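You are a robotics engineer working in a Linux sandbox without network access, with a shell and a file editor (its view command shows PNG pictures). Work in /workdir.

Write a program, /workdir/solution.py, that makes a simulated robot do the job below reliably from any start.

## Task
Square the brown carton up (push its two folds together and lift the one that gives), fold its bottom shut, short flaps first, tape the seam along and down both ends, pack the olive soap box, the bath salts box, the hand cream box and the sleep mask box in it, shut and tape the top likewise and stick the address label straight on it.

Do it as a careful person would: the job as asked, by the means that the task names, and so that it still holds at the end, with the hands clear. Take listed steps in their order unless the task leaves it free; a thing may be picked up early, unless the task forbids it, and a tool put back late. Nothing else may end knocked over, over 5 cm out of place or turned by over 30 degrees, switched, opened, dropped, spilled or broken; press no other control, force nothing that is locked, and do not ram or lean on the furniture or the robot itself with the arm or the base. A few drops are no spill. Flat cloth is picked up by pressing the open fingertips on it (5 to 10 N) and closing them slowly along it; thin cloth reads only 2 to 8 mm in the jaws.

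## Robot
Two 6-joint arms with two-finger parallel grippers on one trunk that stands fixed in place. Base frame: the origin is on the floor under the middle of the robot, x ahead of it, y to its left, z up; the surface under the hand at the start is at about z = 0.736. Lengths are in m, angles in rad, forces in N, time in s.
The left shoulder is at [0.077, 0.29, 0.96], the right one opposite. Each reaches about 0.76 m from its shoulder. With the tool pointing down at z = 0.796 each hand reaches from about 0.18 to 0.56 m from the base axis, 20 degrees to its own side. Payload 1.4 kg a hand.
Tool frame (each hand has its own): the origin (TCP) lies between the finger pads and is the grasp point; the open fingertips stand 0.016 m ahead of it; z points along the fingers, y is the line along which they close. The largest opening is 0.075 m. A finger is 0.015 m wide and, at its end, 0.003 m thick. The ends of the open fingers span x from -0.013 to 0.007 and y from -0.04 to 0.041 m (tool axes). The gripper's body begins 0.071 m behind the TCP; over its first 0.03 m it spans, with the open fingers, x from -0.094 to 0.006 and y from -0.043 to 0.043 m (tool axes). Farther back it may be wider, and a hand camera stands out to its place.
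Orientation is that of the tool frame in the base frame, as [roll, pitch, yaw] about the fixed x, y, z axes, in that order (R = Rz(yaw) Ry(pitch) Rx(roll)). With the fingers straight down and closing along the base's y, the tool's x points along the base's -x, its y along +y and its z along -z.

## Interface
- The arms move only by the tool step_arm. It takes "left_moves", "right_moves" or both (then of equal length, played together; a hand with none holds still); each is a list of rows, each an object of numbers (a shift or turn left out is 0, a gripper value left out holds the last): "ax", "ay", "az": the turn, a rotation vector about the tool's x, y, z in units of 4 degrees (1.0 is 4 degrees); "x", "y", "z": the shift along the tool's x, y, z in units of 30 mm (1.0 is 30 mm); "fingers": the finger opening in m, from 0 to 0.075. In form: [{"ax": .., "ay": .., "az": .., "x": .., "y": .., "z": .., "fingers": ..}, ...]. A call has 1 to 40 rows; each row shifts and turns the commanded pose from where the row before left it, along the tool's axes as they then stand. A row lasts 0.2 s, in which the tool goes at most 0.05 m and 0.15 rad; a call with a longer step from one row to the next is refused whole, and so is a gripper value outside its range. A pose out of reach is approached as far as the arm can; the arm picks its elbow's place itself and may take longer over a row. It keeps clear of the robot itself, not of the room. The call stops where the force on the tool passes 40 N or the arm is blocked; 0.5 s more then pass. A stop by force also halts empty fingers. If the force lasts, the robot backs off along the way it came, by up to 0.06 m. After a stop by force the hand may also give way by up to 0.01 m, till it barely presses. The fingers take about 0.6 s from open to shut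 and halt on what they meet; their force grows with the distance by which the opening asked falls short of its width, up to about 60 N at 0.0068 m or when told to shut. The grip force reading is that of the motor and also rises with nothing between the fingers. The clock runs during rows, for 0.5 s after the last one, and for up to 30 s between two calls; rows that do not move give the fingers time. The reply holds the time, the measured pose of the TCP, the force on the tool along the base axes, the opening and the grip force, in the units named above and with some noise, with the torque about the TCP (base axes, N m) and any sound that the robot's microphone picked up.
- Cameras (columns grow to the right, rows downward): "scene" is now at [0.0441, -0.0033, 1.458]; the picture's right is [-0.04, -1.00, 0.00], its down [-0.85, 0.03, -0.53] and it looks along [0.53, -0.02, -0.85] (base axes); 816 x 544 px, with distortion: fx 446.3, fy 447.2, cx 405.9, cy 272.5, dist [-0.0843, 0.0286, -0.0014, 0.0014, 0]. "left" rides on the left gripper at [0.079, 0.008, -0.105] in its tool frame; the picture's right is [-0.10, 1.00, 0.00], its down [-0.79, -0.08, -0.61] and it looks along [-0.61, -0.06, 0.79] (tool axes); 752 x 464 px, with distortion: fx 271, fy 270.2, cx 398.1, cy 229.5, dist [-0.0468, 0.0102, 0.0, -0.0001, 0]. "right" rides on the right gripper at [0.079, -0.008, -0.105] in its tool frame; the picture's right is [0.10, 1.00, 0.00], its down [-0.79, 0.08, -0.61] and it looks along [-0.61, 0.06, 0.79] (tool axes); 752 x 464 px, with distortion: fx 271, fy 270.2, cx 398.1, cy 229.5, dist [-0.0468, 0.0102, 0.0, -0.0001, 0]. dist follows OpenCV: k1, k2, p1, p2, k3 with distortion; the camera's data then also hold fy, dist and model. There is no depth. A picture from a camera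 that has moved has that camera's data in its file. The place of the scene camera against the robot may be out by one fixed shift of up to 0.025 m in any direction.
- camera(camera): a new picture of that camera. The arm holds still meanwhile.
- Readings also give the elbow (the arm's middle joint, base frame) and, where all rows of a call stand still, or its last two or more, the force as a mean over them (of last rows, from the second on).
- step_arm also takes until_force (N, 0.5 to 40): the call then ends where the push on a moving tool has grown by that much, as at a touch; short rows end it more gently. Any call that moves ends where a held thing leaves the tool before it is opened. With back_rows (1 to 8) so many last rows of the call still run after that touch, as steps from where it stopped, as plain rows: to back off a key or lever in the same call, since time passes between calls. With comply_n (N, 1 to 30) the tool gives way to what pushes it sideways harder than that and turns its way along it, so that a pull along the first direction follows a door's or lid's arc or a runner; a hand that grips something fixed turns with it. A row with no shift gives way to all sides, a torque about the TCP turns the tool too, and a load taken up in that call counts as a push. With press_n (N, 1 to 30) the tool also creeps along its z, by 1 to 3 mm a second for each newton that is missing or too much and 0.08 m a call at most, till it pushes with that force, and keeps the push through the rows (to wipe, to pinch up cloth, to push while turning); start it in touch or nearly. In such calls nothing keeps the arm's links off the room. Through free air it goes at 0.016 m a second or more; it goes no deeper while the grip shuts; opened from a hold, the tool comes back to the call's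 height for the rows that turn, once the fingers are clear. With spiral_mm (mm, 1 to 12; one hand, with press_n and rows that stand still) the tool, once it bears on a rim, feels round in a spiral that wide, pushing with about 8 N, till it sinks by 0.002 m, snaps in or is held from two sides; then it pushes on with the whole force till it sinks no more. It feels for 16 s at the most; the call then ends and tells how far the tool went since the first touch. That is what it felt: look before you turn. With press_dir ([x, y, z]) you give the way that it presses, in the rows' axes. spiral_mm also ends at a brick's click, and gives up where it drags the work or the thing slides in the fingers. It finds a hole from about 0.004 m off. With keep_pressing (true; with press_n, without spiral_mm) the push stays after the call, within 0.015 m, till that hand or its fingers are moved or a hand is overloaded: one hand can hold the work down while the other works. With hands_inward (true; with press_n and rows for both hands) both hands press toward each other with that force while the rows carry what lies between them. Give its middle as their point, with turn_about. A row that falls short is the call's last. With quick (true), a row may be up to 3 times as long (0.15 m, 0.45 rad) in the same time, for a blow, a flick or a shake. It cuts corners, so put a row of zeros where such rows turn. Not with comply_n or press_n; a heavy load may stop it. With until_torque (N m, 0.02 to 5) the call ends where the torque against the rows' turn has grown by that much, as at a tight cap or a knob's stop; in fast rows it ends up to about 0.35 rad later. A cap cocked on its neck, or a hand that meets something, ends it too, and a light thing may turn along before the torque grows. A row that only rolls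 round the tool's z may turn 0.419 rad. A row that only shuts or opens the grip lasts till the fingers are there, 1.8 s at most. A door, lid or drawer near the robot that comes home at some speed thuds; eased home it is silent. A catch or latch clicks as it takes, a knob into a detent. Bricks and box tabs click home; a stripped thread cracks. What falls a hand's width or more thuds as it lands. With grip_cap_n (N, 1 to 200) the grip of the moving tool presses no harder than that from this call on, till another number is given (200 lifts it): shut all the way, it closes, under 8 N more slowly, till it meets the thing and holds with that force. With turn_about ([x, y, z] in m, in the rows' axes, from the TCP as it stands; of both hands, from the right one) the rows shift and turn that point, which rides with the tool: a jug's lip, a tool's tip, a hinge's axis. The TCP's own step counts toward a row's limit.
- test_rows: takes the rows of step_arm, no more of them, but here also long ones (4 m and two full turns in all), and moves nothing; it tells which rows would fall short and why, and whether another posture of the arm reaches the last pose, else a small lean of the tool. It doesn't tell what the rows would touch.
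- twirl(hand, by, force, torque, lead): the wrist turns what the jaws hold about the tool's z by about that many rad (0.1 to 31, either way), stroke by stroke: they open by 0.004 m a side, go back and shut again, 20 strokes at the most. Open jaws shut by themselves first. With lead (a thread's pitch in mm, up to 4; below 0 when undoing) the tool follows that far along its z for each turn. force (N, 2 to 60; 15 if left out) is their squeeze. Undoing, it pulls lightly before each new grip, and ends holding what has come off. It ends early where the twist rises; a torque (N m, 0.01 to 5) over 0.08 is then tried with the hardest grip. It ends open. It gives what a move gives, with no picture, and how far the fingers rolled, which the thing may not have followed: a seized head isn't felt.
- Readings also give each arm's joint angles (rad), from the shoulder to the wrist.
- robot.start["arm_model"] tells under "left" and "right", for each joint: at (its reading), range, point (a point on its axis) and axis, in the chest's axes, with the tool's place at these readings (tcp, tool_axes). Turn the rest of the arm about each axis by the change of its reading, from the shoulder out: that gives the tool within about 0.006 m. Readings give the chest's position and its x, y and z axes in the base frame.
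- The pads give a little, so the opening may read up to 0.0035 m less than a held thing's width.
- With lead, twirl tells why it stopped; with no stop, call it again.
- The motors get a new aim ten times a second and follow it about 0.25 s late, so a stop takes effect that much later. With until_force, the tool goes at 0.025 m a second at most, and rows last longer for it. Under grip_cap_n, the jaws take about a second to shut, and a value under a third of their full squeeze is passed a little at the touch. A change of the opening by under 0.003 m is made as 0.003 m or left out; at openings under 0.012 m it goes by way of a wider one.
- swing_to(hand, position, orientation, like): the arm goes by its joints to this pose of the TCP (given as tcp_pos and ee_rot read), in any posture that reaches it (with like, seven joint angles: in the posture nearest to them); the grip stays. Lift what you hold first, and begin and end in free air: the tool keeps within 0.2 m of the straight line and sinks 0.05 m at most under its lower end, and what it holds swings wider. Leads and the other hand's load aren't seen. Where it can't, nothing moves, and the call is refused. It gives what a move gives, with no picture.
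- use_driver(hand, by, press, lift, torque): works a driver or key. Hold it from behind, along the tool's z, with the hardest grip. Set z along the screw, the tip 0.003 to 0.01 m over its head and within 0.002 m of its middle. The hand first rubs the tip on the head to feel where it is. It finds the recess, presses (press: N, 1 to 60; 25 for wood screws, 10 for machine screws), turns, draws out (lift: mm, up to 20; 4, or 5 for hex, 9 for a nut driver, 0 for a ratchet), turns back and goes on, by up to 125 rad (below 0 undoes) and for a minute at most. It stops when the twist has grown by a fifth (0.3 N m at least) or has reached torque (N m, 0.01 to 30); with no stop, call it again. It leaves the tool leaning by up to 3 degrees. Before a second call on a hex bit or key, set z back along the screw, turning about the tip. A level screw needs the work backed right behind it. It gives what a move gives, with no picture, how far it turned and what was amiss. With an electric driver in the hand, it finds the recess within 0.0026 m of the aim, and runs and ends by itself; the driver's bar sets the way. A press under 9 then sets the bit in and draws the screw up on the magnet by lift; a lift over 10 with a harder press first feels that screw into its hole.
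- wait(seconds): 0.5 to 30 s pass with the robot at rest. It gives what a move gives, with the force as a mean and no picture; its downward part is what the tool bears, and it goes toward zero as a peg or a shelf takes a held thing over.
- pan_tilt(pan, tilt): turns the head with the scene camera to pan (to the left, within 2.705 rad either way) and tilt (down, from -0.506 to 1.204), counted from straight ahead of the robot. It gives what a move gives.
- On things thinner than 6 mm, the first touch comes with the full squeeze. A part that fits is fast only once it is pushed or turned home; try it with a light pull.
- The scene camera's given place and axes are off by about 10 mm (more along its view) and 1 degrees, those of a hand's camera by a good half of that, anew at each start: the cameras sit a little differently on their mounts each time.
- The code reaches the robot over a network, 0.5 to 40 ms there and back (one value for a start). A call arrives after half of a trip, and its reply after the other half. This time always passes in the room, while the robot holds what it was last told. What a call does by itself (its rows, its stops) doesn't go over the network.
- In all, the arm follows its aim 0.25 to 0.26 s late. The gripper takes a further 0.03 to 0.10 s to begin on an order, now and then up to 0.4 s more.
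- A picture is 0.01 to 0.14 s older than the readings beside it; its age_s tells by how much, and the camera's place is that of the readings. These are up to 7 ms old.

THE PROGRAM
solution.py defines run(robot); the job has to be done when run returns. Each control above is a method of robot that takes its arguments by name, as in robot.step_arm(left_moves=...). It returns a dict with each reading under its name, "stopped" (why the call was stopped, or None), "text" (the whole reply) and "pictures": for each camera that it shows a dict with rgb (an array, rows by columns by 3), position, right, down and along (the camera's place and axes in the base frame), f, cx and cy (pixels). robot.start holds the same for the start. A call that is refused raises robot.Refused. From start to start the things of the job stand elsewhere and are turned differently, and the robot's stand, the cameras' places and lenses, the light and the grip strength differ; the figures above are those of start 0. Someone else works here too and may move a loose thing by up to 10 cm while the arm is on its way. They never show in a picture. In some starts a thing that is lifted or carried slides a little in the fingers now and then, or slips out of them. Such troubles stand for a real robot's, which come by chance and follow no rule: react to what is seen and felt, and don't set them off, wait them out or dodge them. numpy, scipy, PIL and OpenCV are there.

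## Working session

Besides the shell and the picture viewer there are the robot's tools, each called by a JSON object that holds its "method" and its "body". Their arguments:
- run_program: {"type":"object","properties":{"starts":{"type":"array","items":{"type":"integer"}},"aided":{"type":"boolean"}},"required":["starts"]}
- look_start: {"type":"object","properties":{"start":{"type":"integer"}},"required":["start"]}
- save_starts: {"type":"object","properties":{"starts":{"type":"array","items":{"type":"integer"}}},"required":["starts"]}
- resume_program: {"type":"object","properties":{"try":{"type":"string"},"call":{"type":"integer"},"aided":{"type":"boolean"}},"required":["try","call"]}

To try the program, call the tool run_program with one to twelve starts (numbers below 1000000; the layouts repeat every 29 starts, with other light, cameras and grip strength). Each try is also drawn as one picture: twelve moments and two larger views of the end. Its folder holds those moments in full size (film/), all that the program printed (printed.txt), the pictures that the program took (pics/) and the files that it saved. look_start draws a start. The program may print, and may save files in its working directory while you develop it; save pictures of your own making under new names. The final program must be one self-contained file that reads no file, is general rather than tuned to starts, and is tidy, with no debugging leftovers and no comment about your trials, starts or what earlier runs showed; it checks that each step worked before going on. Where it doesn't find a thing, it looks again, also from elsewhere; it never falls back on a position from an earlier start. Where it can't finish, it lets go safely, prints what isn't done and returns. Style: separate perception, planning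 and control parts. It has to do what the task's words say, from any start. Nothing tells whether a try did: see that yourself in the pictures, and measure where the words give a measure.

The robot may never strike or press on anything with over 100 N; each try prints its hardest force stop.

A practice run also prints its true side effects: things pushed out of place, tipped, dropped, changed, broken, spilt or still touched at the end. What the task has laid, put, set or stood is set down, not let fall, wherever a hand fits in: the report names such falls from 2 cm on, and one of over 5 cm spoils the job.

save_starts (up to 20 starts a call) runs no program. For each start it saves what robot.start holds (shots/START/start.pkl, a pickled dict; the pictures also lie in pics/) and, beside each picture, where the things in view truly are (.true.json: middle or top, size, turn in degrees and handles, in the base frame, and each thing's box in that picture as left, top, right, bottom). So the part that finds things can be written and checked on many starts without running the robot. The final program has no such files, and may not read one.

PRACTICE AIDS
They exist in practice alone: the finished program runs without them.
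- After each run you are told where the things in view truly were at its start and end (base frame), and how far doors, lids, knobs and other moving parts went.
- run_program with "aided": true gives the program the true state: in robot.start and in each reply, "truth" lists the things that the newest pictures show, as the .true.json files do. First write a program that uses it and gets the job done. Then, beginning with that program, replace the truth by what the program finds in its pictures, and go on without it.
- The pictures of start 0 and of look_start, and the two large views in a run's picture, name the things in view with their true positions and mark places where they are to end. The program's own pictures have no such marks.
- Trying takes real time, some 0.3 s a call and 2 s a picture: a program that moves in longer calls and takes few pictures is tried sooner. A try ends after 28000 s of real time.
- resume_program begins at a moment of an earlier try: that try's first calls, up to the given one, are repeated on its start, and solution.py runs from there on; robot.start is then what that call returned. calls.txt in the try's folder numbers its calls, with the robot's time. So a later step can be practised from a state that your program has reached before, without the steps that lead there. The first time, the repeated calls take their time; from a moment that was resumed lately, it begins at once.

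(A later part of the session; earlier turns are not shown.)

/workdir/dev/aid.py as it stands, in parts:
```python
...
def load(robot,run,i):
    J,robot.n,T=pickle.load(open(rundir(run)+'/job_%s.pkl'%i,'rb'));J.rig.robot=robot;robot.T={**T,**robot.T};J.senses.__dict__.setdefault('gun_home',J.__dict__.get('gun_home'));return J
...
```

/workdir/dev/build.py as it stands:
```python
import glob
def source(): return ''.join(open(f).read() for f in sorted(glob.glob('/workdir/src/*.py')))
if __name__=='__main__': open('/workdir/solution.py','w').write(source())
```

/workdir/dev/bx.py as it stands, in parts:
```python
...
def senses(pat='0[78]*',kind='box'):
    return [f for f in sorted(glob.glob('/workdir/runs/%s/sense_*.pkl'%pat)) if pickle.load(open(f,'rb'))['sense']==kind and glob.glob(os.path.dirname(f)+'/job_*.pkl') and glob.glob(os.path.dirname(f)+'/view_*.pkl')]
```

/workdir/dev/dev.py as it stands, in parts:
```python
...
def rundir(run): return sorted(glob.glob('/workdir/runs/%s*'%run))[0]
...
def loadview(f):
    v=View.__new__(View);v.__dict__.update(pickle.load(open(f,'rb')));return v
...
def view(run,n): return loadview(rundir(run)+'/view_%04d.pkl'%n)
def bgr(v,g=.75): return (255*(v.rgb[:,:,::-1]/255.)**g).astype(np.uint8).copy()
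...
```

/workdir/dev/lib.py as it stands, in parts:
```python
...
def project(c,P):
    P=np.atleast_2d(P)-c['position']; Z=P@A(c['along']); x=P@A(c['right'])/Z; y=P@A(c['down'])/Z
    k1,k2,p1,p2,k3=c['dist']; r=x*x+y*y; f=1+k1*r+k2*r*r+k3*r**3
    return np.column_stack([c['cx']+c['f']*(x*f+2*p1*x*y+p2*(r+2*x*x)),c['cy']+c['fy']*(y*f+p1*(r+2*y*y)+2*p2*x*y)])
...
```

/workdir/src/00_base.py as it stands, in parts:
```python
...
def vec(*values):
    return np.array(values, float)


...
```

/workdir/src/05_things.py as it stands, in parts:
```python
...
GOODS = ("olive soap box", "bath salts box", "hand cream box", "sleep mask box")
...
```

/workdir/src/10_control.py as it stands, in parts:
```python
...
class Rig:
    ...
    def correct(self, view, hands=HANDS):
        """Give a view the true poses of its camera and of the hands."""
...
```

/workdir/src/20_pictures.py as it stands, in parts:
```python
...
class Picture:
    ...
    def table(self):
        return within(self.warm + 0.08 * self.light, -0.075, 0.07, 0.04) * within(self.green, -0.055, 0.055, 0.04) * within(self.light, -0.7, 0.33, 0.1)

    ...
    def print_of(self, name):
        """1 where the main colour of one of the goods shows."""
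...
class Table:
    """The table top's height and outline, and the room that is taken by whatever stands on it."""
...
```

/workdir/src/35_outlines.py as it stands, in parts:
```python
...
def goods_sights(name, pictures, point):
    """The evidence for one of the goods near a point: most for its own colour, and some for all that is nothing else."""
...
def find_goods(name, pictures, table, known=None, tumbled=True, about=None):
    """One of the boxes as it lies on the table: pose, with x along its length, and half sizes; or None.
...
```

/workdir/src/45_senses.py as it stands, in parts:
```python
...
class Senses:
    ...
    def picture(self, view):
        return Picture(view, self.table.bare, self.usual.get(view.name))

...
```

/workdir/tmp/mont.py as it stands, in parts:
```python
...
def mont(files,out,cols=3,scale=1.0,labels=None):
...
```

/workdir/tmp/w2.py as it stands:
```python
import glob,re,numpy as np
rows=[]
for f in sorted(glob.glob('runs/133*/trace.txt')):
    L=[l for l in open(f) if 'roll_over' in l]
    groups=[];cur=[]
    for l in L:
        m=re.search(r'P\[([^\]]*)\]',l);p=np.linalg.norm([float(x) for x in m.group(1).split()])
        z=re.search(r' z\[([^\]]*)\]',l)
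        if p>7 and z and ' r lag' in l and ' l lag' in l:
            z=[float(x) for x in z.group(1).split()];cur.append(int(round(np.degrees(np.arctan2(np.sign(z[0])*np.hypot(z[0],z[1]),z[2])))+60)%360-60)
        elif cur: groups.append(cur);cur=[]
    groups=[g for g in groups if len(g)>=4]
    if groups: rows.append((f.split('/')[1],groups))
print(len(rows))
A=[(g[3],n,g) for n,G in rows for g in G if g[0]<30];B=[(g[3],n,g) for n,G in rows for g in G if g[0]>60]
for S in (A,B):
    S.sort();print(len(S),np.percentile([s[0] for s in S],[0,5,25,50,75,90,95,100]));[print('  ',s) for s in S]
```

{"method": "run_program", "body": {"starts": [332,477,321,316,328,330,325], "aided": true}}

```text
start 332: the program ran to its end; ended at 636 s after 331 calls; force stops 0; side effects: none; picture: runs/133_start332/film.png
truly, at the start (base frame, m): brown carton middle [0.348, -0.061, 0.733], turned -70.0 degrees; olive soap box middle [0.383, 0.144, 0.748], turned -74.0 degrees; brown carton inside top [0.306, -0.076, 0.815], turned -70.0 degrees; bath salts box middle [0.277, 0.344, 0.753], turned 62.0 degrees; hand cream box middle [0.469, 0.34, 0.748], turned -50.0 degrees; sleep mask box middle [0.365, 0.244, 0.745], turned -2.0 degrees; address label middle [0.563, 0.17, 0.807], turned -78.0 degrees; brown carton left bottom flap middle [0.255, -0.063, 0.74], turned to 0.0 degrees (shut 90.0, open 0.0); brown carton left wall middle [0.337, -0.033, 0.74], turned to 2.0 degrees (shut 90.0, open 0.0); brown carton front bottom flap middle [0.262, -0.093, 0.733], turned to 0.0 degrees (shut 90.0, open 0.0); brown carton left top flap middle [0.419, -0.002, 0.74], turned to 0.0 degrees (shut 90.0, open 0.0); brown carton front top flap middle [0.434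, -0.029, 0.733], turned to 0.0 degrees (shut 90.0, open 0.0); twine spool middle [0.366, 0.418, 0.776], turned -85.0 degrees; brown carton back bottom flap middle [0.318, -0.242, 0.743], turned to 0.0 degrees (shut 90.0, open 0.0); brown carton back wall middle [0.403, -0.211, 0.743], turned to 178.0 degrees (shut 90.0, open 0.0); brown carton back top flap middle [0.489, -0.179, 0.743], turned to 0.0 degrees (shut 90.0, open 0.0)
truly, at the end (base frame, m): brown carton middle [0.508, -0.221, 0.784], turned -96.0 degrees; olive soap box middle [0.383, 0.144, 0.748], turned -74.0 degrees; bath salts box middle [0.277, 0.344, 0.753], turned 62.0 degrees; hand cream box middle [0.469, 0.34, 0.748], turned -50.0 degrees; sleep mask box middle [0.365, 0.244, 0.745], turned -2.0 degrees; address label middle [0.563, 0.17, 0.807], turned -78.0 degrees; brown carton right top flap middle [0.416, -0.325, 0.871], turned to 0.3 degrees (shut 90.0, open 0.0); red tape gun middle [0.398, -0.548, 0.76], turned 27.0 degrees; brown carton right wall middle [0.416, -0.325, 0.784], turned to 89.6 degrees (shut 90.0, open 0.0); brown carton back top flap middle [0.346, -0.206, 0.875], turned to 0.8 degrees (shut 90.0, open 0.0); note pad middle [0.456, -0.649, 0.737], turned -93.0 degrees; brown carton front top flap middle [0.508, -0.221, 0.875], turned to 0.9 degrees (shut 90.0, open 0.0); brown carton back wall middle [0.345, -0.206, 0.784], turned to 90.4 degrees (shut 90.0, open 0.0); brown carton back bottom flap middle [0.386, -0.21, 0.733], turned to 90.2 degrees (shut 90.0, open 0.0)
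truly, parts that move: brown carton left bottom flap turns from 90 (shut) to 0 (open) degrees: 0 at the start, -39.9 to 130.1 on the way, 90 at the end; brown carton left wall turns from 90 (shut) to 0 (open) degrees: 2 at the start, 2 to 135 on the way, 89.6 at the end; brown carton front bottom flap turns from 90 (shut) to 0 (open) degrees: 0 at the start, -3.9 to 90.3 on the way, 90.2 at the end; brown carton left top flap turns from 90 (shut) to 0 (open) degrees: 0 at the start, -0.2 to 0 on the way, -0.2 at the end; brown carton front top flap turns from 90 (shut) to 0 (open) degrees: 0 at the start, 0 to 1.7 on the way, 0.9 at the end; brown carton back bottom flap turns from 90 (shut) to 0 (open) degrees: 0 at the start, -1 to 90.3 on the way, 90.2 at the end; brown carton back wall turns from 90 (shut) to 0 (open) degrees: 178 at the start, 45 to 178 on the way, 90.4 at the end; brown carton back top flap turns from 90 (shut) to 0 (open) degrees: 0 at the start, 0 to 0.9 on the way, 0.8 at the end

start 477: the program ran to its end; ended at 367 s after 212 calls; force stops 0; side effects: none; picture: runs/133_start477/film.png
truly, at the start (base frame, m): brown carton middle [0.348, -0.061, 0.733], turned -70.0 degrees; olive soap box middle [0.383, 0.144, 0.748], turned -74.0 degrees; brown carton inside top [0.306, -0.076, 0.815], turned -70.0 degrees; bath salts box middle [0.277, 0.344, 0.753], turned 62.0 degrees; hand cream box middle [0.469, 0.34, 0.748], turned -50.0 degrees; sleep mask box middle [0.365, 0.244, 0.745], turned -2.0 degrees; address label middle [0.563, 0.17, 0.807], turned -78.0 degrees; twine spool middle [0.366, 0.418, 0.776], turned -85.0 degrees; brown carton left bottom flap middle [0.255, -0.063, 0.74], turned to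 0.0 degrees (shut 90.0, open 0.0); brown carton left wall middle [0.337, -0.033, 0.74], turned to 2.0 degrees (shut 90.0, open 0.0); brown carton front bottom flap middle [0.262, -0.093, 0.733], turned to 0.0 degrees (shut 90.0, open 0.0); brown carton left top flap middle [0.419, -0.002, 0.74], turned to 0.0 degrees (shut 90.0, open 0.0); toilet roll middle [0.586, 0.428, 0.781], turned 95.0 degrees; brown carton front top flap middle [0.434, -0.029, 0.733], turned to 0.0 degrees (shut 90.0, open 0.0); label feeder middle [0.589, 0.176, 0.769], turned -78.0 degrees; brown carton back bottom flap middle [0.318, -0.242, 0.743], turned to 0.0 degrees (shut 90.0, open 0.0)
truly, at the end (base frame, m): bath salts box middle [0.277, 0.344, 0.753], turned 62.0 degrees; hand cream box middle [0.469, 0.34, 0.748], turned -50.0 degrees; sleep mask box middle [0.365, 0.244, 0.745], turned -2.0 degrees; twine spool middle [0.366, 0.418, 0.776], turned -85.0 degrees; note pad middle [0.456, -0.649, 0.737], turned -93.0 degrees; brown carton right bottom flap middle [0.332, -0.269, 0.736], turned to -0.0 degrees (shut 90.0, open 0.0); brown carton back bottom flap middle [0.318, -0.242, 0.743], turned to 0.0 degrees (shut 90.0, open 0.0); red tape gun middle [0.508, -0.433, 0.76], turned -1.0 degrees
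truly, parts that move: brown carton left bottom flap turns from 90 (shut) to 0 (open) degrees: 0 at the start, 0 to 0 on the way, 0 at the end; brown carton left wall turns from 90 (shut) to 0 (open) degrees: 2 at the start, 2 to 2 on the way, 2 at the end; brown carton front bottom flap turns from 90 (shut) to 0 (open) degrees: 0 at the start, 0 to 0 on the way, 0 at the end; brown carton left top flap turns from 90 (shut) to 0 (open) degrees: 0 at the start, 0 to 0 on the way, 0 at the end; brown carton front top flap turns from 90 (shut) to 0 (open) degrees: 0 at the start, 0 to 0 on the way, 0 at the end; brown carton back bottom flap turns from 90 (shut) to 0 (open) degrees: 0 at the start, 0 to 0 on the way, 0 at the end; brown carton back wall turns from 90 (shut) to 0 (open) degrees: 178 at the start, 178 to 178 on the way, 178 at the end; brown carton back top flap turns from 90 (shut) to 0 (open) degrees: 0 at the start, 0 to 0 on the way, 0 at the end
Trouble with finding the things: the hand cream box is not to be seen.
Trouble with finding the things: the hand cream box is not to be seen.
Trouble with finding the things: the hand cream box is not to be seen.
Trouble with finding the things: the hand cream box is not to be seen.

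start 321: the program ran to its end; ended at 624 s after 328 calls; force stops 0; side effects: none; picture: runs/133_start321/film.png
truly, at the start (base frame, m): brown carton middle [0.534, -0.117, 0.742], turned -97.0 degrees; olive soap box middle [0.438, 0.154, 0.756], turned 140.0 degrees; brown carton inside top [0.489, -0.112, 0.824], turned -97.0 degrees; bath salts box middle [0.462, 0.265, 0.761], turned -42.0 degrees; hand cream box middle [0.529, 0.102, 0.756], turned -77.0 degrees; sleep mask box middle [0.625, 0.311, 0.754], turned -54.0 degrees; address label middle [0.644, 0.173, 0.816], turned -111.0 degrees; brown carton left bottom flap middle [0.451, -0.077, 0.749], turned to 0.0 degrees (shut 90.0, open 0.0); brown carton front bottom flap middle [0.443, -0.106, 0.742], turned to 0.0 degrees (shut 90.0, open 0.0); brown carton back bottom flap middle [0.423, -0.265, 0.752], turned to 0.0 degrees (shut 90.0, open 0.0); brown carton left wall middle [0.537, -0.087, 0.749], turned to 2.0 degrees (shut 90.0, open 0.0); brown carton right bottom flap middle [0.424, -0.295, 0.745], turned to -0.0 degrees (shut 90.0, open 0.0); twine spool middle [0.523, 0.396, 0.783], turned -86.0 degrees; brown carton back wall middle [0.514, -0.276, 0.752], turned to 178.0 degrees (shut 90.0, open 0.0); brown carton left top flap middle [0.624, -0.098, 0.749], turned to 0.0 degrees (shut 90.0, open 0.0); label feeder middle [0.668, 0.164, 0.778], turned -111.0 degrees
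truly, at the end (base frame, m): brown carton middle [0.549, -0.201, 0.793], turned -91.0 degrees; olive soap box middle [0.438, 0.154, 0.756], turned 140.0 degrees; bath salts box middle [0.462, 0.265, 0.761], turned -42.0 degrees; hand cream box middle [0.529, 0.102, 0.756], turned -77.0 degrees; sleep mask box middle [0.625, 0.311, 0.754], turned -54.0 degrees; address label middle [0.644, 0.173, 0.816], turned -111.0 degrees; brown carton right top flap middle [0.465, -0.313, 0.88], turned to -0.6 degrees (shut 90.0, open 0.0); red tape gun middle [0.461, -0.576, 0.769], turned 39.0 degrees; brown carton right wall middle [0.465, -0.313, 0.793], turned to 88.8 degrees (shut 90.0, open 0.0); brown carton back top flap middle [0.386, -0.201, 0.884], turned to 0.1 degrees (shut 90.0, open 0.0); brown carton back wall middle [0.386, -0.201, 0.793], turned to 91.2 degrees (shut 90.0, open 0.0); brown carton front top flap middle [0.548, -0.201, 0.884], turned to 1.4 degrees (shut 90.0, open 0.0); note pad middle [0.588, -0.672, 0.747], turned -94.0 degrees; brown carton back bottom flap middle [0.426, -0.202, 0.742], turned to 90.2 degrees (shut 90.0, open 0.0)
truly, parts that move: brown carton left bottom flap turns from 90 (shut) to 0 (open) degrees: 0 at the start, -41.5 to 129.4 on the way, 89.9 at the end; brown carton front bottom flap turns from 90 (shut) to 0 (open) degrees: 0 at the start, -3.4 to 90.3 on the way, 90.2 at the end; brown carton back bottom flap turns from 90 (shut) to 0 (open) degrees: 0 at the start, -1.4 to 90.3 on the way, 90.2 at the end; brown carton left wall turns from 90 (shut) to 0 (open) degrees: 2 at the start, 2 to 130.3 on the way, 88.8 at the end; brown carton right bottom flap turns from 90 (shut) to 0 (open) degrees: -0 at the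 start, -5.4 to 127.2 on the way, 89.9 at the end; brown carton back wall turns from 90 (shut) to 0 (open) degrees: 178 at the start, 49.7 to 178 on the way, 91.2 at the end; brown carton left top flap turns from 90 (shut) to 0 (open) degrees: 0 at the start, -0.6 to 0.3 on the way, 0.2 at the end; brown carton front top flap turns from 90 (shut) to 0 (open) degrees: 0 at the start, -4 to 6.9 on the way, 1.4 at the end

start 316: the program ran to its end; ended at 556 s after 299 calls; force stops 0; side effects: none; picture: runs/133_start316/film.png
truly, at the start (base frame, m): brown carton middle [0.463, -0.106, 0.735], turned -90.0 degrees; olive soap box middle [0.316, 0.056, 0.748], turned -87.0 degrees; brown carton inside top [0.419, -0.106, 0.817], turned -90.0 degrees; bath salts box middle [0.342, 0.287, 0.753], turned 131.0 degrees; hand cream box middle [0.391, 0.167, 0.748], turned -179.0 degrees; sleep mask box middle [0.483, 0.236, 0.746], turned 81.0 degrees; address label middle [0.589, 0.086, 0.808], turned -99.0 degrees; brown carton left bottom flap middle [0.376, -0.076, 0.742], turned to 0.0 degrees (shut 90.0, open 0.0); brown carton front bottom flap middle [0.372, -0.106, 0.735], turned to 0.0 degrees (shut 90.0, open 0.0); twine spool middle [0.429, 0.353, 0.777], turned -88.0 degrees; brown carton left wall middle [0.463, -0.076, 0.742], turned to 2.0 degrees (shut 90.0, open 0.0); brown carton back bottom flap middle [0.372, -0.266, 0.745], turned to 0.0 degrees (shut 90.0, open 0.0); label feeder middle [0.614, 0.082, 0.771], turned -99.0 degrees; brown carton back wall middle [0.464, -0.266, 0.745], turned to 178.0 degrees (shut 90.0, open 0.0); brown carton left top flap middle [0.551, -0.076, 0.742], turned to 0.0 degrees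 (shut 90.0, open 0.0); brown carton front top flap middle [0.555, -0.106, 0.735], turned to 0.0 degrees (shut 90.0, open 0.0)
truly, at the end (base frame, m): brown carton middle [0.492, -0.233, 0.786], turned -97.0 degrees; olive soap box middle [0.316, 0.056, 0.748], turned -87.0 degrees; bath salts box middle [0.342, 0.287, 0.753], turned 131.0 degrees; hand cream box middle [0.391, 0.167, 0.748], turned -179.0 degrees; sleep mask box middle [0.483, 0.236, 0.746], turned 81.0 degrees; address label middle [0.589, 0.086, 0.808], turned -99.0 degrees; brown carton right top flap middle [0.397, -0.335, 0.873], turned to 0.4 degrees (shut 90.0, open 0.0); red tape gun middle [0.432, -0.54, 0.762], turned 32.0 degrees; brown carton right wall middle [0.396, -0.335, 0.786], turned to 88.6 degrees (shut 90.0, open 0.0); brown carton back top flap middle [0.329, -0.216, 0.877], turned to 0.4 degrees (shut 90.0, open 0.0); brown carton front top flap middle [0.491, -0.233, 0.877], turned to 0.8 degrees (shut 90.0, open 0.0); note pad middle [0.456, -0.717, 0.739], turned -96.0 degrees; brown carton back wall middle [0.329, -0.216, 0.786], turned to 91.4 degrees (shut 90.0, open 0.0); brown carton back bottom flap middle [0.369, -0.221, 0.735], turned to 90.2 degrees (shut 90.0, open 0.0); brown carton left top flap middle [0.424, -0.113, 0.873], turned to -0.3 degrees (shut 90.0, open 0.0)
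truly, parts that move: brown carton left bottom flap turns from 90 (shut) to 0 (open) degrees: 0 at the start, -40.2 to 132.8 on the way, 90 at the end; brown carton front bottom flap turns from 90 (shut) to 0 (open) degrees: 0 at the start, -3.2 to 90.3 on the way, 90.2 at the end; brown carton left wall turns from 90 (shut) to 0 (open) degrees: 2 at the start, 2 to 130.7 on the way, 88.6 at the end; brown carton back bottom flap turns from 90 (shut) to 0 (open) degrees: 0 at the start, -1.6 to 90.3 on the way, 90.2 at the end; brown carton back wall turns from 90 (shut) to 0 (open) degrees: 178 at the start, 49.3 to 178 on the way, 91.4 at the end; brown carton left top flap turns from 90 (shut) to 0 (open) degrees: 0 at the start, -0.3 to 0 on the way, -0.3 at the end; brown carton front top flap turns from 90 (shut) to 0 (open) degrees: 0 at the start, -0.3 to 1.7 on the way, 0.8 at the end; brown carton back top flap turns from 90 (shut) to 0 (open) degrees: 0 at the start, 0 to 1.2 on the way, 0.4 at the end

start 328: the program ran to its end; ended at 751 s after 391 calls; force stops 0; side effects: none; picture: runs/133_start328/film.png
truly, at the start (base frame, m): brown carton middle [0.384, -0.274, 0.75], turned 0.0 degrees; olive soap box middle [0.365, -0.052, 0.763], turned 88.0 degrees; brown carton inside top [0.384, -0.319, 0.832], turned 0.0 degrees; bath salts box middle [0.329, 0.107, 0.768], turned -108.0 degrees; hand cream box middle [0.44, -0.069, 0.763], turned 71.0 degrees; sleep mask box middle [0.442, 0.129, 0.761], turned -167.0 degrees; address label middle [0.563, -0.021, 0.824], turned -71.0 degrees; brown carton left wall middle [0.354, -0.274, 0.757], turned to 2.0 degrees (shut 90.0, open 0.0); brown carton left top flap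 middle [0.354, -0.187, 0.757], turned to 0.0 degrees (shut 90.0, open 0.0); brown carton left bottom flap middle [0.354, -0.362, 0.757], turned to 0.0 degrees (shut 90.0, open 0.0); brown carton front top flap middle [0.384, -0.183, 0.75], turned to 0.0 degrees (shut 90.0, open 0.0); brown carton front bottom flap middle [0.384, -0.365, 0.75], turned to 0.0 degrees (shut 90.0, open 0.0); twine spool middle [0.421, 0.229, 0.791], turned -93.0 degrees; brown carton back wall middle [0.544, -0.274, 0.76], turned to 178.0 degrees (shut 90.0, open 0.0); brown carton back top flap middle [0.544, -0.183, 0.76], turned to 0.0 degrees (shut 90.0, open 0.0); brown carton back bottom flap middle [0.544, -0.365, 0.76], turned to 0.0 degrees (shut 90.0, open 0.0)
truly, at the end (base frame, m): brown carton middle [0.49, -0.172, 0.801], turned -92.0 degrees; olive soap box middle [0.327, 0.277, 0.763], turned -130.0 degrees; bath salts box middle [0.329, 0.107, 0.768], turned -108.0 degrees; hand cream box middle [0.278, 0.167, 0.763], turned 84.0 degrees; sleep mask box middle [0.442, 0.129, 0.761], turned -167.0 degrees; address label middle [0.563, -0.021, 0.824], turned -71.0 degrees; brown carton right top flap middle [0.404, -0.282, 0.888], turned to 0.4 degrees (shut 90.0, open 0.0); red tape gun middle [0.434, -0.632, 0.777], turned 30.0 degrees; brown carton right wall middle [0.404, -0.282, 0.801], turned to 88.9 degrees (shut 90.0, open 0.0); brown carton back top flap middle [0.327, -0.169, 0.892], turned to 0.2 degrees (shut 90.0, open 0.0); brown carton front top flap middle [0.49, -0.172, 0.892], turned to 0.8 degrees (shut 90.0, open 0.0); brown carton right bottom flap middle [0.405, -0.241, 0.754], turned to 89.9 degrees (shut 90.0, open 0.0); brown carton back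 wall middle [0.327, -0.169, 0.801], turned to 91.1 degrees (shut 90.0, open 0.0); brown carton left top flap middle [0.413, -0.058, 0.888], turned to -0.3 degrees (shut 90.0, open 0.0); twine spool middle [0.421, 0.229, 0.791], turned -93.0 degrees; note pad middle [0.346, -0.838, 0.755], turned -101.0 degrees
truly, parts that move: brown carton left wall turns from 90 (shut) to 0 (open) degrees: 2 at the start, 2 to 133.9 on the way, 88.9 at the end; brown carton left top flap turns from 90 (shut) to 0 (open) degrees: 0 at the start, -0.3 to 4.2 on the way, -0.3 at the end; brown carton left bottom flap turns from 90 (shut) to 0 (open) degrees: 0 at the start, -41.8 to 132.4 on the way, 90 at the end; brown carton front top flap turns from 90 (shut) to 0 (open) degrees: 0 at the start, -0.5 to 2 on the way, 0.8 at the end; brown carton front bottom flap turns from 90 (shut) to 0 (open) degrees: 0 at the start, -3.6 to 90.3 on the way, 90.2 at the end; brown carton back wall turns from 90 (shut) to 0 (open) degrees: 178 at the start, 46.1 to 178 on the way, 91.1 at the end; brown carton back top flap turns from 90 (shut) to 0 (open) degrees: 0 at the start, -0.1 to 0.9 on the way, 0.2 at the end; brown carton back bottom flap turns from 90 (shut) to 0 (open) degrees: 0 at the start, -1.4 to 90.3 on the way, 90.2 at the end

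start 330: the program ran to its end; ended at 593 s after 315 calls; force stops 0; side effects: none; picture: runs/133_start330/film.png
truly, at the start (base frame, m): brown carton middle [0.532, -0.187, 0.738], turned -96.0 degrees; olive soap box middle [0.569, 0.157, 0.75], turned 138.0 degrees; brown carton inside top [0.487, -0.183, 0.819], turned -96.0 degrees; bath salts box middle [0.434, 0.136, 0.755], turned 27.0 degrees; hand cream box middle [0.615, -0.007, 0.75], turned -149.0 degrees; sleep mask box middle [0.412, 0.272, 0.748], turned -115.0 degrees; address label middle [0.661, 0.119, 0.811], turned -88.0 degrees; brown carton front bottom flap middle [0.441, -0.178, 0.738], turned to 0.0 degrees (shut 90.0, open 0.0); brown carton left bottom flap middle [0.448, -0.148, 0.744], turned to 0.0 degrees (shut 90.0, open 0.0); brown carton back bottom flap middle [0.425, -0.337, 0.747], turned to 0.0 degrees (shut 90.0, open 0.0); brown carton left wall middle [0.535, -0.157, 0.744], turned to 2.0 degrees (shut 90.0, open 0.0); brown carton back wall middle [0.516, -0.346, 0.747], turned to 178.0 degrees (shut 90.0, open 0.0); brown carton left top flap middle [0.622, -0.166, 0.744], turned to 0.0 degrees (shut 90.0, open 0.0); brown carton front top flap middle [0.623, -0.196, 0.738], turned to 0.0 degrees (shut 90.0, open 0.0); brown carton back top flap middle [0.606, -0.355, 0.747], turned to 0.0 degrees (shut 90.0, open 0.0); twine spool middle [0.529, 0.314, 0.782], turned -89.0 degrees
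truly, at the end (base frame, m): brown carton middle [0.529, -0.182, 0.788], turned -99.0 degrees; bath salts box middle [0.434, 0.136, 0.755], turned 27.0 degrees; hand cream box middle [0.615, -0.007, 0.75], turned -149.0 degrees; sleep mask box middle [0.412, 0.272, 0.748], turned -115.0 degrees; address label middle [0.661, 0.119, 0.811], turned -88.0 degrees; brown carton right top flap middle [0.431, -0.282, 0.876], turned to 0.7 degrees (shut 90.0, open 0.0); red tape gun middle [0.464, -0.587, 0.765], turned 36.0 degrees; brown carton right wall middle [0.431, -0.282, 0.788], turned to 87.8 degrees (shut 90.0, open 0.0); brown carton back top flap middle [0.367, -0.162, 0.88], turned to 0.4 degrees (shut 90.0, open 0.0); brown carton front top flap middle [0.529, -0.181, 0.88], turned to 0.5 degrees (shut 90.0, open 0.0); brown carton right bottom flap middle [0.436, -0.242, 0.741], turned to 89.9 degrees (shut 90.0, open 0.0); brown carton back wall middle [0.367, -0.162, 0.788], turned to 92.2 degrees (shut 90.0, open 0.0); note pad middle [0.539, -0.756, 0.742], turned -97.0 degrees; brown carton left top flap middle [0.465, -0.061, 0.876], turned to -0.5 degrees (shut 90.0, open 0.0)
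truly, parts that move: brown carton front bottom flap turns from 90 (shut) to 0 (open) degrees: 0 at the start, -3.3 to 90.3 on the way, 90.2 at the end; brown carton left bottom flap turns from 90 (shut) to 0 (open) degrees: 0 at the start, -42.5 to 133.1 on the way, 89.9 at the end; brown carton back bottom flap turns from 90 (shut) to 0 (open) degrees: 0 at the start, -1.4 to 90.3 on the way, 90.2 at the end; brown carton left wall turns from 90 (shut) to 0 (open) degrees: 2 at the start, 2 to 132.3 on the way, 87.8 at the end; brown carton back wall turns from 90 (shut) to 0 (open) degrees: 178 at the start, 47.7 to 178 on the way, 92.2 at the end; brown carton left top flap turns from 90 (shut) to 0 (open) degrees: 0 at the start, -0.5 to 0 on the way, -0.5 at the end; brown carton front top flap turns from 90 (shut) to 0 (open) degrees: 0 at the start, -0.2 to 1.4 on the way, 0.5 at the end; brown carton back top flap turns from 90 (shut) to 0 (open) degrees: 0 at the start, 0 to 0.9 on the way, 0.4 at the end

start 325: the program ran to its end; ended at 623 s after 335 calls; force stops 0; side effects: none; picture: runs/133_start325/film.png
truly, at the start (base frame, m): brown carton middle [0.443, -0.179, 0.744], turned -72.0 degrees; olive soap box middle [0.492, 0.085, 0.756], turned -105.0 degrees; brown carton inside top [0.401, -0.193, 0.826], turned -72.0 degrees; bath salts box middle [0.337, 0.239, 0.761], turned -109.0 degrees; hand cream box middle [0.563, 0.266, 0.756], turned -83.0 degrees; sleep mask box middle [0.467, 0.19, 0.754], turned -73.0 degrees; address label middle [0.65, 0.01, 0.817], turned -68.0 degrees; brown carton left bottom flap middle [0.351, -0.178, 0.751], turned to 0.0 degrees (shut 90.0, open 0.0); brown carton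 front bottom flap middle [0.357, -0.207, 0.744], turned to 0.0 degrees (shut 90.0, open 0.0); brown carton left wall middle [0.434, -0.15, 0.751], turned to 2.0 degrees (shut 90.0, open 0.0); brown carton left top flap middle [0.517, -0.123, 0.751], turned to 0.0 degrees (shut 90.0, open 0.0); brown carton back bottom flap middle [0.406, -0.359, 0.753], turned to 0.0 degrees (shut 90.0, open 0.0); twine spool middle [0.447, 0.334, 0.789], turned -89.0 degrees; brown carton front top flap middle [0.53, -0.151, 0.744], turned to 0.0 degrees (shut 90.0, open 0.0); brown carton back wall middle [0.493, -0.331, 0.753], turned to 178.0 degrees (shut 90.0, open 0.0); brown carton back top flap middle [0.58, -0.303, 0.753], turned to 0.0 degrees (shut 90.0, open 0.0)
truly, at the end (base frame, m): brown carton middle [0.506, -0.205, 0.794], turned -103.0 degrees; olive soap box middle [0.492, 0.085, 0.756], turned -105.0 degrees; bath salts box middle [0.337, 0.239, 0.761], turned -109.0 degrees; hand cream box middle [0.563, 0.266, 0.756], turned -83.0 degrees; sleep mask box middle [0.467, 0.19, 0.754], turned -73.0 degrees; address label middle [0.65, 0.01, 0.817], turned -68.0 degrees; brown carton right top flap middle [0.401, -0.3, 0.882], turned to 0.6 degrees (shut 90.0, open 0.0); red tape gun middle [0.464, -0.548, 0.771], turned 39.0 degrees; brown carton right wall middle [0.401, -0.3, 0.794], turned to 87.6 degrees (shut 90.0, open 0.0); brown carton back top flap middle [0.345, -0.176, 0.886], turned to 0.2 degrees (shut 90.0, open 0.0); brown carton front top flap middle [0.505, -0.205, 0.886], turned to 0.5 degrees (shut 90.0, open 0.0); brown carton right bottom flap middle [0.408, -0.26, 0.748], turned to 89.9 degrees (shut 90.0, open 0.0); note pad middle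 [0.464, -0.736, 0.748], turned -97.0 degrees; brown carton back wall middle [0.344, -0.176, 0.794], turned to 92.4 degrees (shut 90.0, open 0.0); brown carton back bottom flap middle [0.384, -0.185, 0.744], turned to 90.2 degrees (shut 90.0, open 0.0)
truly, parts that move: brown carton left bottom flap turns from 90 (shut) to 0 (open) degrees: 0 at the start, -37.6 to 133.3 on the way, 89.9 at the end; brown carton front bottom flap turns from 90 (shut) to 0 (open) degrees: 0 at the start, -2.6 to 90.3 on the way, 90.2 at the end; brown carton left wall turns from 90 (shut) to 0 (open) degrees: 2 at the start, 2 to 131 on the way, 87.6 at the end; brown carton left top flap turns from 90 (shut) to 0 (open) degrees: 0 at the start, -0.4 to 0 on the way, -0.4 at the end; brown carton back bottom flap turns from 90 (shut) to 0 (open) degrees: 0 at the start, -2.5 to 90.3 on the way, 90.2 at the end; brown carton front top flap turns from 90 (shut) to 0 (open) degrees: 0 at the start, -0.9 to 1.9 on the way, 0.5 at the end; brown carton back wall turns from 90 (shut) to 0 (open) degrees: 178 at the start, 49 to 178 on the way, 92.4 at the end; brown carton back top flap turns from 90 (shut) to 0 (open) degrees: 0 at the start, -0.3 to 1.5 on the way, 0.2 at the end
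```

```bash
cd /workdir; python3 dev/build.py; cmp solution.py keep/solution_133.py && echo restored; sync; sed -i "s#runs/1\[0-3\]\*/#runs/133*/#; s/S\[:3\]+S\[-8:\]/S/" tmp/w2.py; python3 tmp/w2.py; for d in runs/133_*; do echo "-- $d"; grep "find carton" $d/trace.txt | tail -2 | cut -c1-170; done
```

```text
restored
6
6 [ 68.    69.    72.    76.    83.75  98.   104.5  111.  ]
   (68, '133_start321', [0, 9, 46, 68, 90])
   (72, '133_start328', [0, 11, 47, 72, 90])
   (72, '133_start330', [-1, 10, 49, 72, 90])
   (80, '133_start316', [0, 10, 58, 80, 90])
   (85, '133_start325', [0, 10, 65, 85, 90])
   (111, '133_start332', [0, 9, 89, 111, 90])
6 [153.   154.   157.   157.5  160.25 161.   161.   161.  ]
   (153, '133_start328', [90, 99, 135, 153, 177])
   (157, '133_start321', [90, 99, 135, 157, 180])
   (157, '133_start330', [90, 99, 135, 157, 180])
   (158, '133_start316', [90, 100, 135, 158, 180])
   (161, '133_start325', [90, 101, 139, 161, 180])
   (161, '133_start332', [90, 100, 135, 161, 180])
-- runs/133_start316
#278 find carton d[1 1 5] r[0 -1 0] th89 up[90 90 89 90] lo[0 0 0 0] ERR d[0 1 1] r[0 0 0] th0 up[0 0 0 0] lo[-1 0 0 0] ag0.95
#298 find carton d[-1 -3 -1] r[-1 0 -1] th91 up[0 0 0 0] lo[89 90 90 90] ERR d[0 1 -1] r[-1 0 0] th0 up[0 0 -1 0] lo[-1 0 0 0] ag0.83
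-- runs/133_start321
#307 find carton d[-2 1 6] r[0 1 -1] th89 up[89 91 88 90] lo[0 0 0 0] ERR d[0 1 1] r[0 0 -1] th1 up[0 0 0 0] lo[-1 1 0 0] ag0.88
#327 find carton d[-4 -1 -1] r[-1 0 -2] th91 up[0 0 0 0] lo[88 91 89 90] ERR d[-1 -1 -2] r[-1 0 0] th-0 up[0 1 -1 0] lo[-3 1 0 0] ag0.66
-- runs/133_start325
#314 find carton d[-2 1 3] r[0 -1 0] th88 up[90 90 89 89] lo[0 0 0 0] ERR d[-1 0 1] r[0 0 0] th0 up[0 0 0 0] lo[0 -1 0 0] ag0.89
#334 find carton d[-5 2 -1] r[-1 0 -4] th93 up[0 0 0 0] lo[89 90 90 89] ERR d[-1 1 -1] r[-1 0 0] th0 up[0 -1 0 0] lo[-1 0 0 0] ag0.86
-- runs/133_start328
#370 find carton d[0 0 3] r[1 1 0] th89 up[89 91 89 90] lo[0 0 0 0] ERR d[0 0 2] r[1 0 0] th-0 up[-1 1 0 0] lo[-1 0 0 0] ag0.84
#390 find carton d[-2 2 -1] r[-1 0 0] th91 up[0 0 0 0] lo[89 91 89 90] ERR d[-1 1 -2] r[0 0 0] th0 up[0 0 -1 0] lo[0 1 0 0] ag0.81
-- runs/133_start330
#294 find carton d[1 1 2] r[0 -4 -1] th88 up[90 90 89 90] lo[0 0 0 0] ERR d[0 1 1] r[0 0 -1] th0 up[0 0 0 0] lo[0 -1 0 0] ag0.82
#314 find carton d[-2 4 -1] r[0 0 -4] th92 up[0 0 0 0] lo[89 90 90 90] ERR d[0 0 -2] r[0 0 0] th0 up[0 -1 0 0] lo[0 0 0 0] ag0.79
-- runs/133_start332
#310 find carton d[1 1 7] r[1 4 0] th89 up[91 90 90 90] lo[0 0 0 0] ERR d[1 2 2] r[0 0 0] th-1 up[0 0 0 0] lo[0 0 0 0] ag0.79
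#330 find carton d[-1 2 -1] r[-1 0 0] th91 up[0 0 0 0] lo[90 90 91 90] ERR d[0 1 -2] r[-1 0 0] th0 up[-1 0 -1 0] lo[-1 0 0 0] ag0.55
-- runs/133_start477
```

```bash
cd /workdir; sed -n 1,140p src/35_outlines.py; grep -n "def calibrate" -A14 src/45_senses.py; ls runs/133_start477 | grep view_ | head -26 | tr '\n' ' '; ls runs/133_start477 | grep -v view_
```

```text
# ======================================================================================
# Perception: the goods, the tape gun and the label, by their outlines
# ======================================================================================

def covered(view, image, parts):
    """The sum of an image over the outline of some convex parts, given by their corners."""
    outlines = [np.clip(view.project(part), -500, 1500) for part in parts]
    pixels = np.vstack(outlines)
    (x0, y0), (x1, y1) = np.maximum(pixels.min(0), 0).astype(int), np.maximum(pixels.max(0) + 2, 0).astype(int)
    window = image[y0:y1, x0:x1]
    mask = np.zeros(window.shape, np.uint8)
    for outline in outlines if mask.size else ():
        cv2.fillConvexPoly(mask, cv2.convexHull(np.int32(8 * (outline - (x0, y0)) + 0.5)), 1, shift=3)
    return float(np.vdot(window, mask))


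def facing(pictures, point, count):
    """The pictures that show a point best: unhidden, from near and from above."""
    def worth(picture):
        view, away = picture.view, picture.view.pose[0] - point
        shown = sample(picture.open, view.project(point + 0.03 * CORNERS)).mean()
        return (shown * max(unit(away)[2], 0.2)) ** 2 * view.focal[0] / max(norm(away), 0.3)

    return sorted((picture for picture in pictures if worth(picture) > 0), key=worth, reverse=True)[:count]


def fit_outline(shape, sights, starts, spread, prior=0.01):
    """The numbers at which the parts shape(numbers) cover the most evidence, and the mean evidence under them.

    A sight is a picture, its evidence from -1 to 1, and the keys of the parts that this is about."""
    def sums(x, images):
        parts = shape(x)
        return vec(*(covered(picture.view, image, [parts[k] for k in which]) for (picture, _, which), image in zip(sights, images)))

    if not sights:
        return starts[0], -1.0
    evidence, shown = [picture.open * image for picture, image, _ in sights], [picture.open for picture, _, _ in sights]
    areas = sums(starts[0], shown) + 200
    weights = 1 / np.sqrt(areas) / np.sqrt(areas).sum()

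    def cover(x):
        return 0.001 / prior * weights @ sums(x, evidence)

    x, _ = max((search(cover, start, spread, np.inf, 15 + 4 * len(start), 1) for start in starts), key=lambda fits: fits[1])
    return x, weights @ sums(x, evidence) / (weights @ (sums(x, shown) + 50))


def plan_view(pictures, mask, grid):
    """The mean of a mask over the pictures that show each point of a grid."""
    total, count = np.zeros((2,) + grid.shape[:-1], np.float32)
    for picture in pictures:
        pixels = picture.view.project(grid)
        total += sample(mask(picture) * picture.open, pixels)
        count += sample(picture.open, pixels)
    return total / (count + 0.15 * len(pictures))


def peak(grid, scores):
    return grid[np.unravel_index(scores.argmax(), scores.shape)]


def spot_goods(name, pictures, table, about=None):
    """The points on the table, or only those about one point, at which the colour of one of the goods shows most, the best first."""
    grid = plan_grid(0.005, table.height + 0.025)
    votes = plan_view(pictures, lambda picture: picture.print_of(name), grid) * (table.inset(grid) > -0.02) * (norm(grid[..., :2], axis=-1) < 0.88)
    votes = cv2.GaussianBlur(votes, (0, 0), 3) - cv2.GaussianBlur(votes, (0, 0), 12)
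    votes -= cv2.dilate(cv2.blur(plan_view(pictures, Picture.red, grid), (3, 3)), np.ones((19, 19)))
    votes *= (votes == cv2.dilate(votes, np.ones((21, 21)))) if about is None else norm((grid - about)[..., :2], axis=-1) < 0.04
    peaks = votes > max(0.06, votes.max() / 3)
    return grid[peaks][np.argsort(-votes[peaks])[:3 if about is None else 1]]


def goods_sights(name, pictures, point):
    """The evidence for one of the goods near a point: most for its own colour, and some for all that is nothing else."""
    sights = []
    for picture in facing(pictures, point, 6):
        foreign = [picture.print_of(other) for other in GOODS if other != name] + [picture.dark(), picture.board() * (0.5 if name == GOODS[2] else 1)]
        table_top = cv2.morphologyEx(picture.table(), cv2.MORPH_OPEN, np.ones((5, 5)))
        sights.append((picture, np.maximum(0.3 - 0.5 * np.max(foreign, 0) - 1.1 * table_top, 2 * picture.print_of(name) - 1), [0]))
    return sights


def find_goods(name, pictures, table, known=None, tumbled=True, about=None):
    """One of the boxes as it lies on the table: pose, with x along its length, and half sizes; or None.

    A box that is `known` has kept its size and, unless it may have `tumbled`, the face that it lies on."""
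    half, floor = (known[1], known[0][0][2] - known[1][2]) if known else (USUAL_HALF[name], table.height)
    faces = [0] + [face for face in (1, 2) if tumbled and abs(half[2 - face] - half[2]) > 0.004]

    def box(numbers):
        x, y, yaw, growth, face = numbers
        size = np.roll(half, int(face)) * (1 + np.clip(growth, -0.13, 0.13))
        return (vec(x, y, floor + size[2]), rot_z(yaw)), vec(max(size[:2]), min(size[:2]), size[2])

    def fit(middle):
        sights, starts = goods_sights(name, pictures, middle), [(*middle[:2], yaw, 0, face) for face in faces for yaw in rad([0, 60, 120])]
        numbers, quality = fit_outline(lambda numbers: [corners(box(numbers))], sights, starts, (0.012, 0.012, 0.5, 0.0 if known else 0.06, 0))
        place_is_taken = bool(known) and table.clearance(box(numbers)[0][0][None])[0] < 0
        return numbers, quality - 0.1 * place_is_taken

    numbers, quality = max(map(fit, spot_goods(name, pictures, table, about)), key=lambda one: one[1], default=(None, 0.0))
    if quality < 0.23:
        return None
    if known and known[0][1][:, 0] @ rot_z(numbers[2])[:, 0] < 0:
        numbers[2] += np.pi
    return box(numbers)


def fit_gun(pictures, pose, start, spread, prior):
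    """The tape gun's pose(numbers) that best fits its red handle and hub, its orange roll and its grey plate, and how well."""
    sights = []
    for picture in facing(pictures, pose(start)[0], 4):
        red, table, side = picture.red(), picture.table(), unit(local(pose(start), picture.view.pose[0]))[2]
        coloured, hub_shows, plate_shows = np.maximum(red, picture.orange()), side > 0.08, side < -0.3
        sights += [(picture, 1.4 * coloured - 0.6 * table - 0.4, ["handle", "roll beside plate" if plate_shows else "roll"]),
                   (picture, 1.7 * red - 0.3 * table - 0.7, ["handle", "hub"] if hub_shows else ["handle"])]
        sights += [(picture, 1 - 2 * np.maximum(red, picture.board()) - 1.3 * table, ["plate"])] * bool(plate_shows)
    x, quality = fit_outline(lambda x: {name: place(pose(x), part) for name, part in GUN_PARTS.items()}, sights, [start], spread, prior)
    return pose(x), quality


def find_gun(pictures, table):
    """The pose of the tape gun as it rests on the table; or None."""
    grid = plan_grid(0.005, table.height + 2 * GUN_HEIGHT)
    red, orange = (plan_view(pictures, mask, grid) * (table.inset(grid) > -0.1) for mask in (Picture.red, Picture.orange))
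    hub = peak(grid, cv2.GaussianBlur(red, (0, 0), 4) * cv2.GaussianBlur(orange, (0, 0), 9))
    handle = HANDLE[0][0] + np.outer(np.linspace(-0.06, 0.06, 20), X)

    def fit(R, height, hub_shown):
        def pose(x):
            return holding(vec(x[0], x[1], table.height + height + R[2] @ hub_shown), rot_z(x[2]) @ R, ROLL + hub_shown)

        start = max(((*hub[:2], yaw) for yaw in rad(np.arange(0, 360, 4))),
                    key=lambda x: sample(red, (place(pose(x), handle) - grid[0, 0])[:, 1::-1] / 0.005).sum())
        return fit_gun(pictures, pose, start, (0.01, 0.01, 0.1), 0.002)

    shown = {1: [0 * Y], -1: [0.027 * Y], 0: [0.024 * UP, -0.05 * X, -0.09 * X]}    # where red meets orange: plate down, plate up, on edge
    gun, quality = max((fit(R, height, part) for R, height in GUN_RESTS for part in shown[round(R[2, 2])]),
84:    def calibrate(self, views, flat):
85-        """Find the robot's errors from views of the flat carton, and give that's true pose."""
86-        own = [[view for view in views if view.name == hand] for hand in HANDS]
87-        tips = [(mine[0], pixels) for mine, pixels in zip(own, map(find_fingertips, own)) if pixels is not None]
88-        for reaches in ((50, 50, 35, 20, 10, 5, 3, 3), (10, 5, 3, 3)):
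89-            sightings = [pair for pair in ((view, sight_flat_carton(view, flat, reaches)) for view in views) if pair[1]]
90-            for camera, least in zip(CAMERAS, (1, 4, 4)):
91-                if sum(view.name == camera for view, _ in sightings) < least:
92-                    raise Unfinished("the %s camera does not see the flat carton" % camera)
93-            flat, misfit = calibrate(self.rig, flat, sightings, tips)
94-            for view in views:
95-                self.rig.correct(view)
96-        self.rig.aim = {hand: self.rig.pose(hand) for hand in HANDS}
97-        if misfit > 6:
98-            raise Unfinished("the views of the flat carton do not agree")
view_0005.pkl view_0007.pkl view_0009.pkl view_0011.pkl view_0013.pkl view_0015.pkl view_0017.pkl view_0019.pkl view_0021.pkl view_0023.pkl view_0025.pkl view_0027.pkl view_0030.pkl view_0032.pkl view_0034.pkl view_0036.pkl view_0038.pkl view_0040.pkl view_0042.pkl view_0044.pkl view_0046.pkl view_0048.pkl view_0050.pkl view_0052.pkl view_0057.pkl view_0059.pkl calls.txt
film
film.png
job_end.pkl
log.txt
pics
printed.txt
solution.py
trace.pkl
trace.txt
```

```bash
cd /workdir; cat > tmp/w5.py <<'E'
import sys;sys.path.insert(0,'/workdir/tmp')
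from w1 import *
import aid
def survey(run):
    d=rundir(run);ok=os.path.exists(d+'/job_1.pkl');J,n,T=pickle.load(open(d+'/job_%s.pkl'%('1' if ok else 'end'),'rb'))
    F=sorted(glob.glob(d+'/view_*.pkl'));V=[]
    for f in F:
        V.append(loadview(f))
        if len(V)>1 and V[-1].name=='scene': break
    for v in V: J.rig.correct(v)
    J.table=J.senses.table=Table(J.senses.picture(V[-1]),J.table.height)
    return J,V,[J.senses.picture(v) for v in V],T
Q=[];_f=sol.fit_outline
def fo(*a,**k): r=_f(*a,**k);Q.append((np.round(r[0][:2],3).tolist(),round(float(r[1]),2)));return r
sol.fit_outline=fo
if __name__=='__main__':
  for run in ('132_start477','133_start477'):
    J,V,P,T=survey(run)
    for n in GOODS:
        Q.clear();sol.find_goods(n,P,J.table);print(run,n,np.round(T[n]['centre'],3),Q)
  n=GOODS[2];p=vec(.469,.34,J.table.height+.025);ims=[];N=[]
  S=sol.goods_sights(n,P,p)
  for k in range(3):
    for pic,ev,_ in S:
        u,v=map(int,pic.view.project(p));im=[bgr(pic.view),cv2.cvtColor(np.uint8(127+127*np.clip(ev,-1,1)),cv2.COLOR_GRAY2BGR),cv2.cvtColor(np.uint8(255*pic.print_of(n)),cv2.COLOR_GRAY2BGR)][k]
        ims.append(cv2.resize(cv2.getRectSubPix(np.ascontiguousarray(im),(120,120),(u,v)),(240,240)));N.append(pic.view.n)
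        if k==0:
            w=(slice(max(v-25,0),v+25),slice(max(u-25,0),u+25));m=pic.warm[w]>.7
            print(pic.view.n,pic.view.name,np.round(pic.base,2),m.sum(),[np.round(np.percentile(a[w][m],[25,50,75]),2).tolist() for a in (pic.light,pic.warm,pic.green)] if m.any() else '')
  mont(ims,'/workdir/tmp/m0.png',6,1,N)
E
rm -f tmp/m0.png; timeout 250 python3 tmp/w5.py 2>&1 | tail -20
```

```text
132_start477 olive soap box [0.383 0.144 0.748] [([0.383, 0.143], 0.54)]
132_start477 bath salts box [0.277 0.344 0.753] [([0.275, 0.343], 0.74)]
132_start477 hand cream box [0.469 0.34  0.748] [([0.468, 0.34], 0.25), ([0.468, 0.34], 0.24)]
132_start477 sleep mask box [0.365 0.244 0.745] [([0.363, 0.245], 0.64)]
133_start477 olive soap box [0.383 0.144 0.748] [([0.383, 0.144], 0.54)]
133_start477 bath salts box [0.277 0.344 0.753] [([0.275, 0.346], 0.75)]
133_start477 hand cream box [0.469 0.34  0.748] [([0.469, 0.343], 0.21)]
133_start477 sleep mask box [0.365 0.244 0.745] [([0.363, 0.245], 0.65)]
23 left [ 4.65 -0.12  0.  ] 1100 [[-0.2, -0.04, 0.03], [0.85, 0.88, 0.92], [0.11, 0.12, 0.13]]
27 left [ 4.72 -0.12  0.  ] 830 [[-0.09, 0.05, 0.11], [0.81, 0.85, 0.88], [0.1, 0.11, 0.12]]
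25 left [ 4.63 -0.12  0.  ] 880 [[-0.14, -0.0, 0.1], [0.78, 0.83, 0.86], [0.08, 0.1, 0.11]]
5 scene [ 4.79 -0.15  0.12] 580 [[-0.24, -0.12, 0.03], [0.76, 0.81, 0.84], [0.07, 0.09, 0.1]]
52 scene [ 4.79 -0.15  0.12] 577 [[-0.23, -0.12, 0.04], [0.76, 0.81, 0.84], [0.07, 0.09, 0.1]]
32 right [ 4.69 -0.05  0.04] 1105 [[-0.34, -0.2, -0.05], [0.78, 0.82, 0.84], [0.11, 0.12, 0.14]]
```

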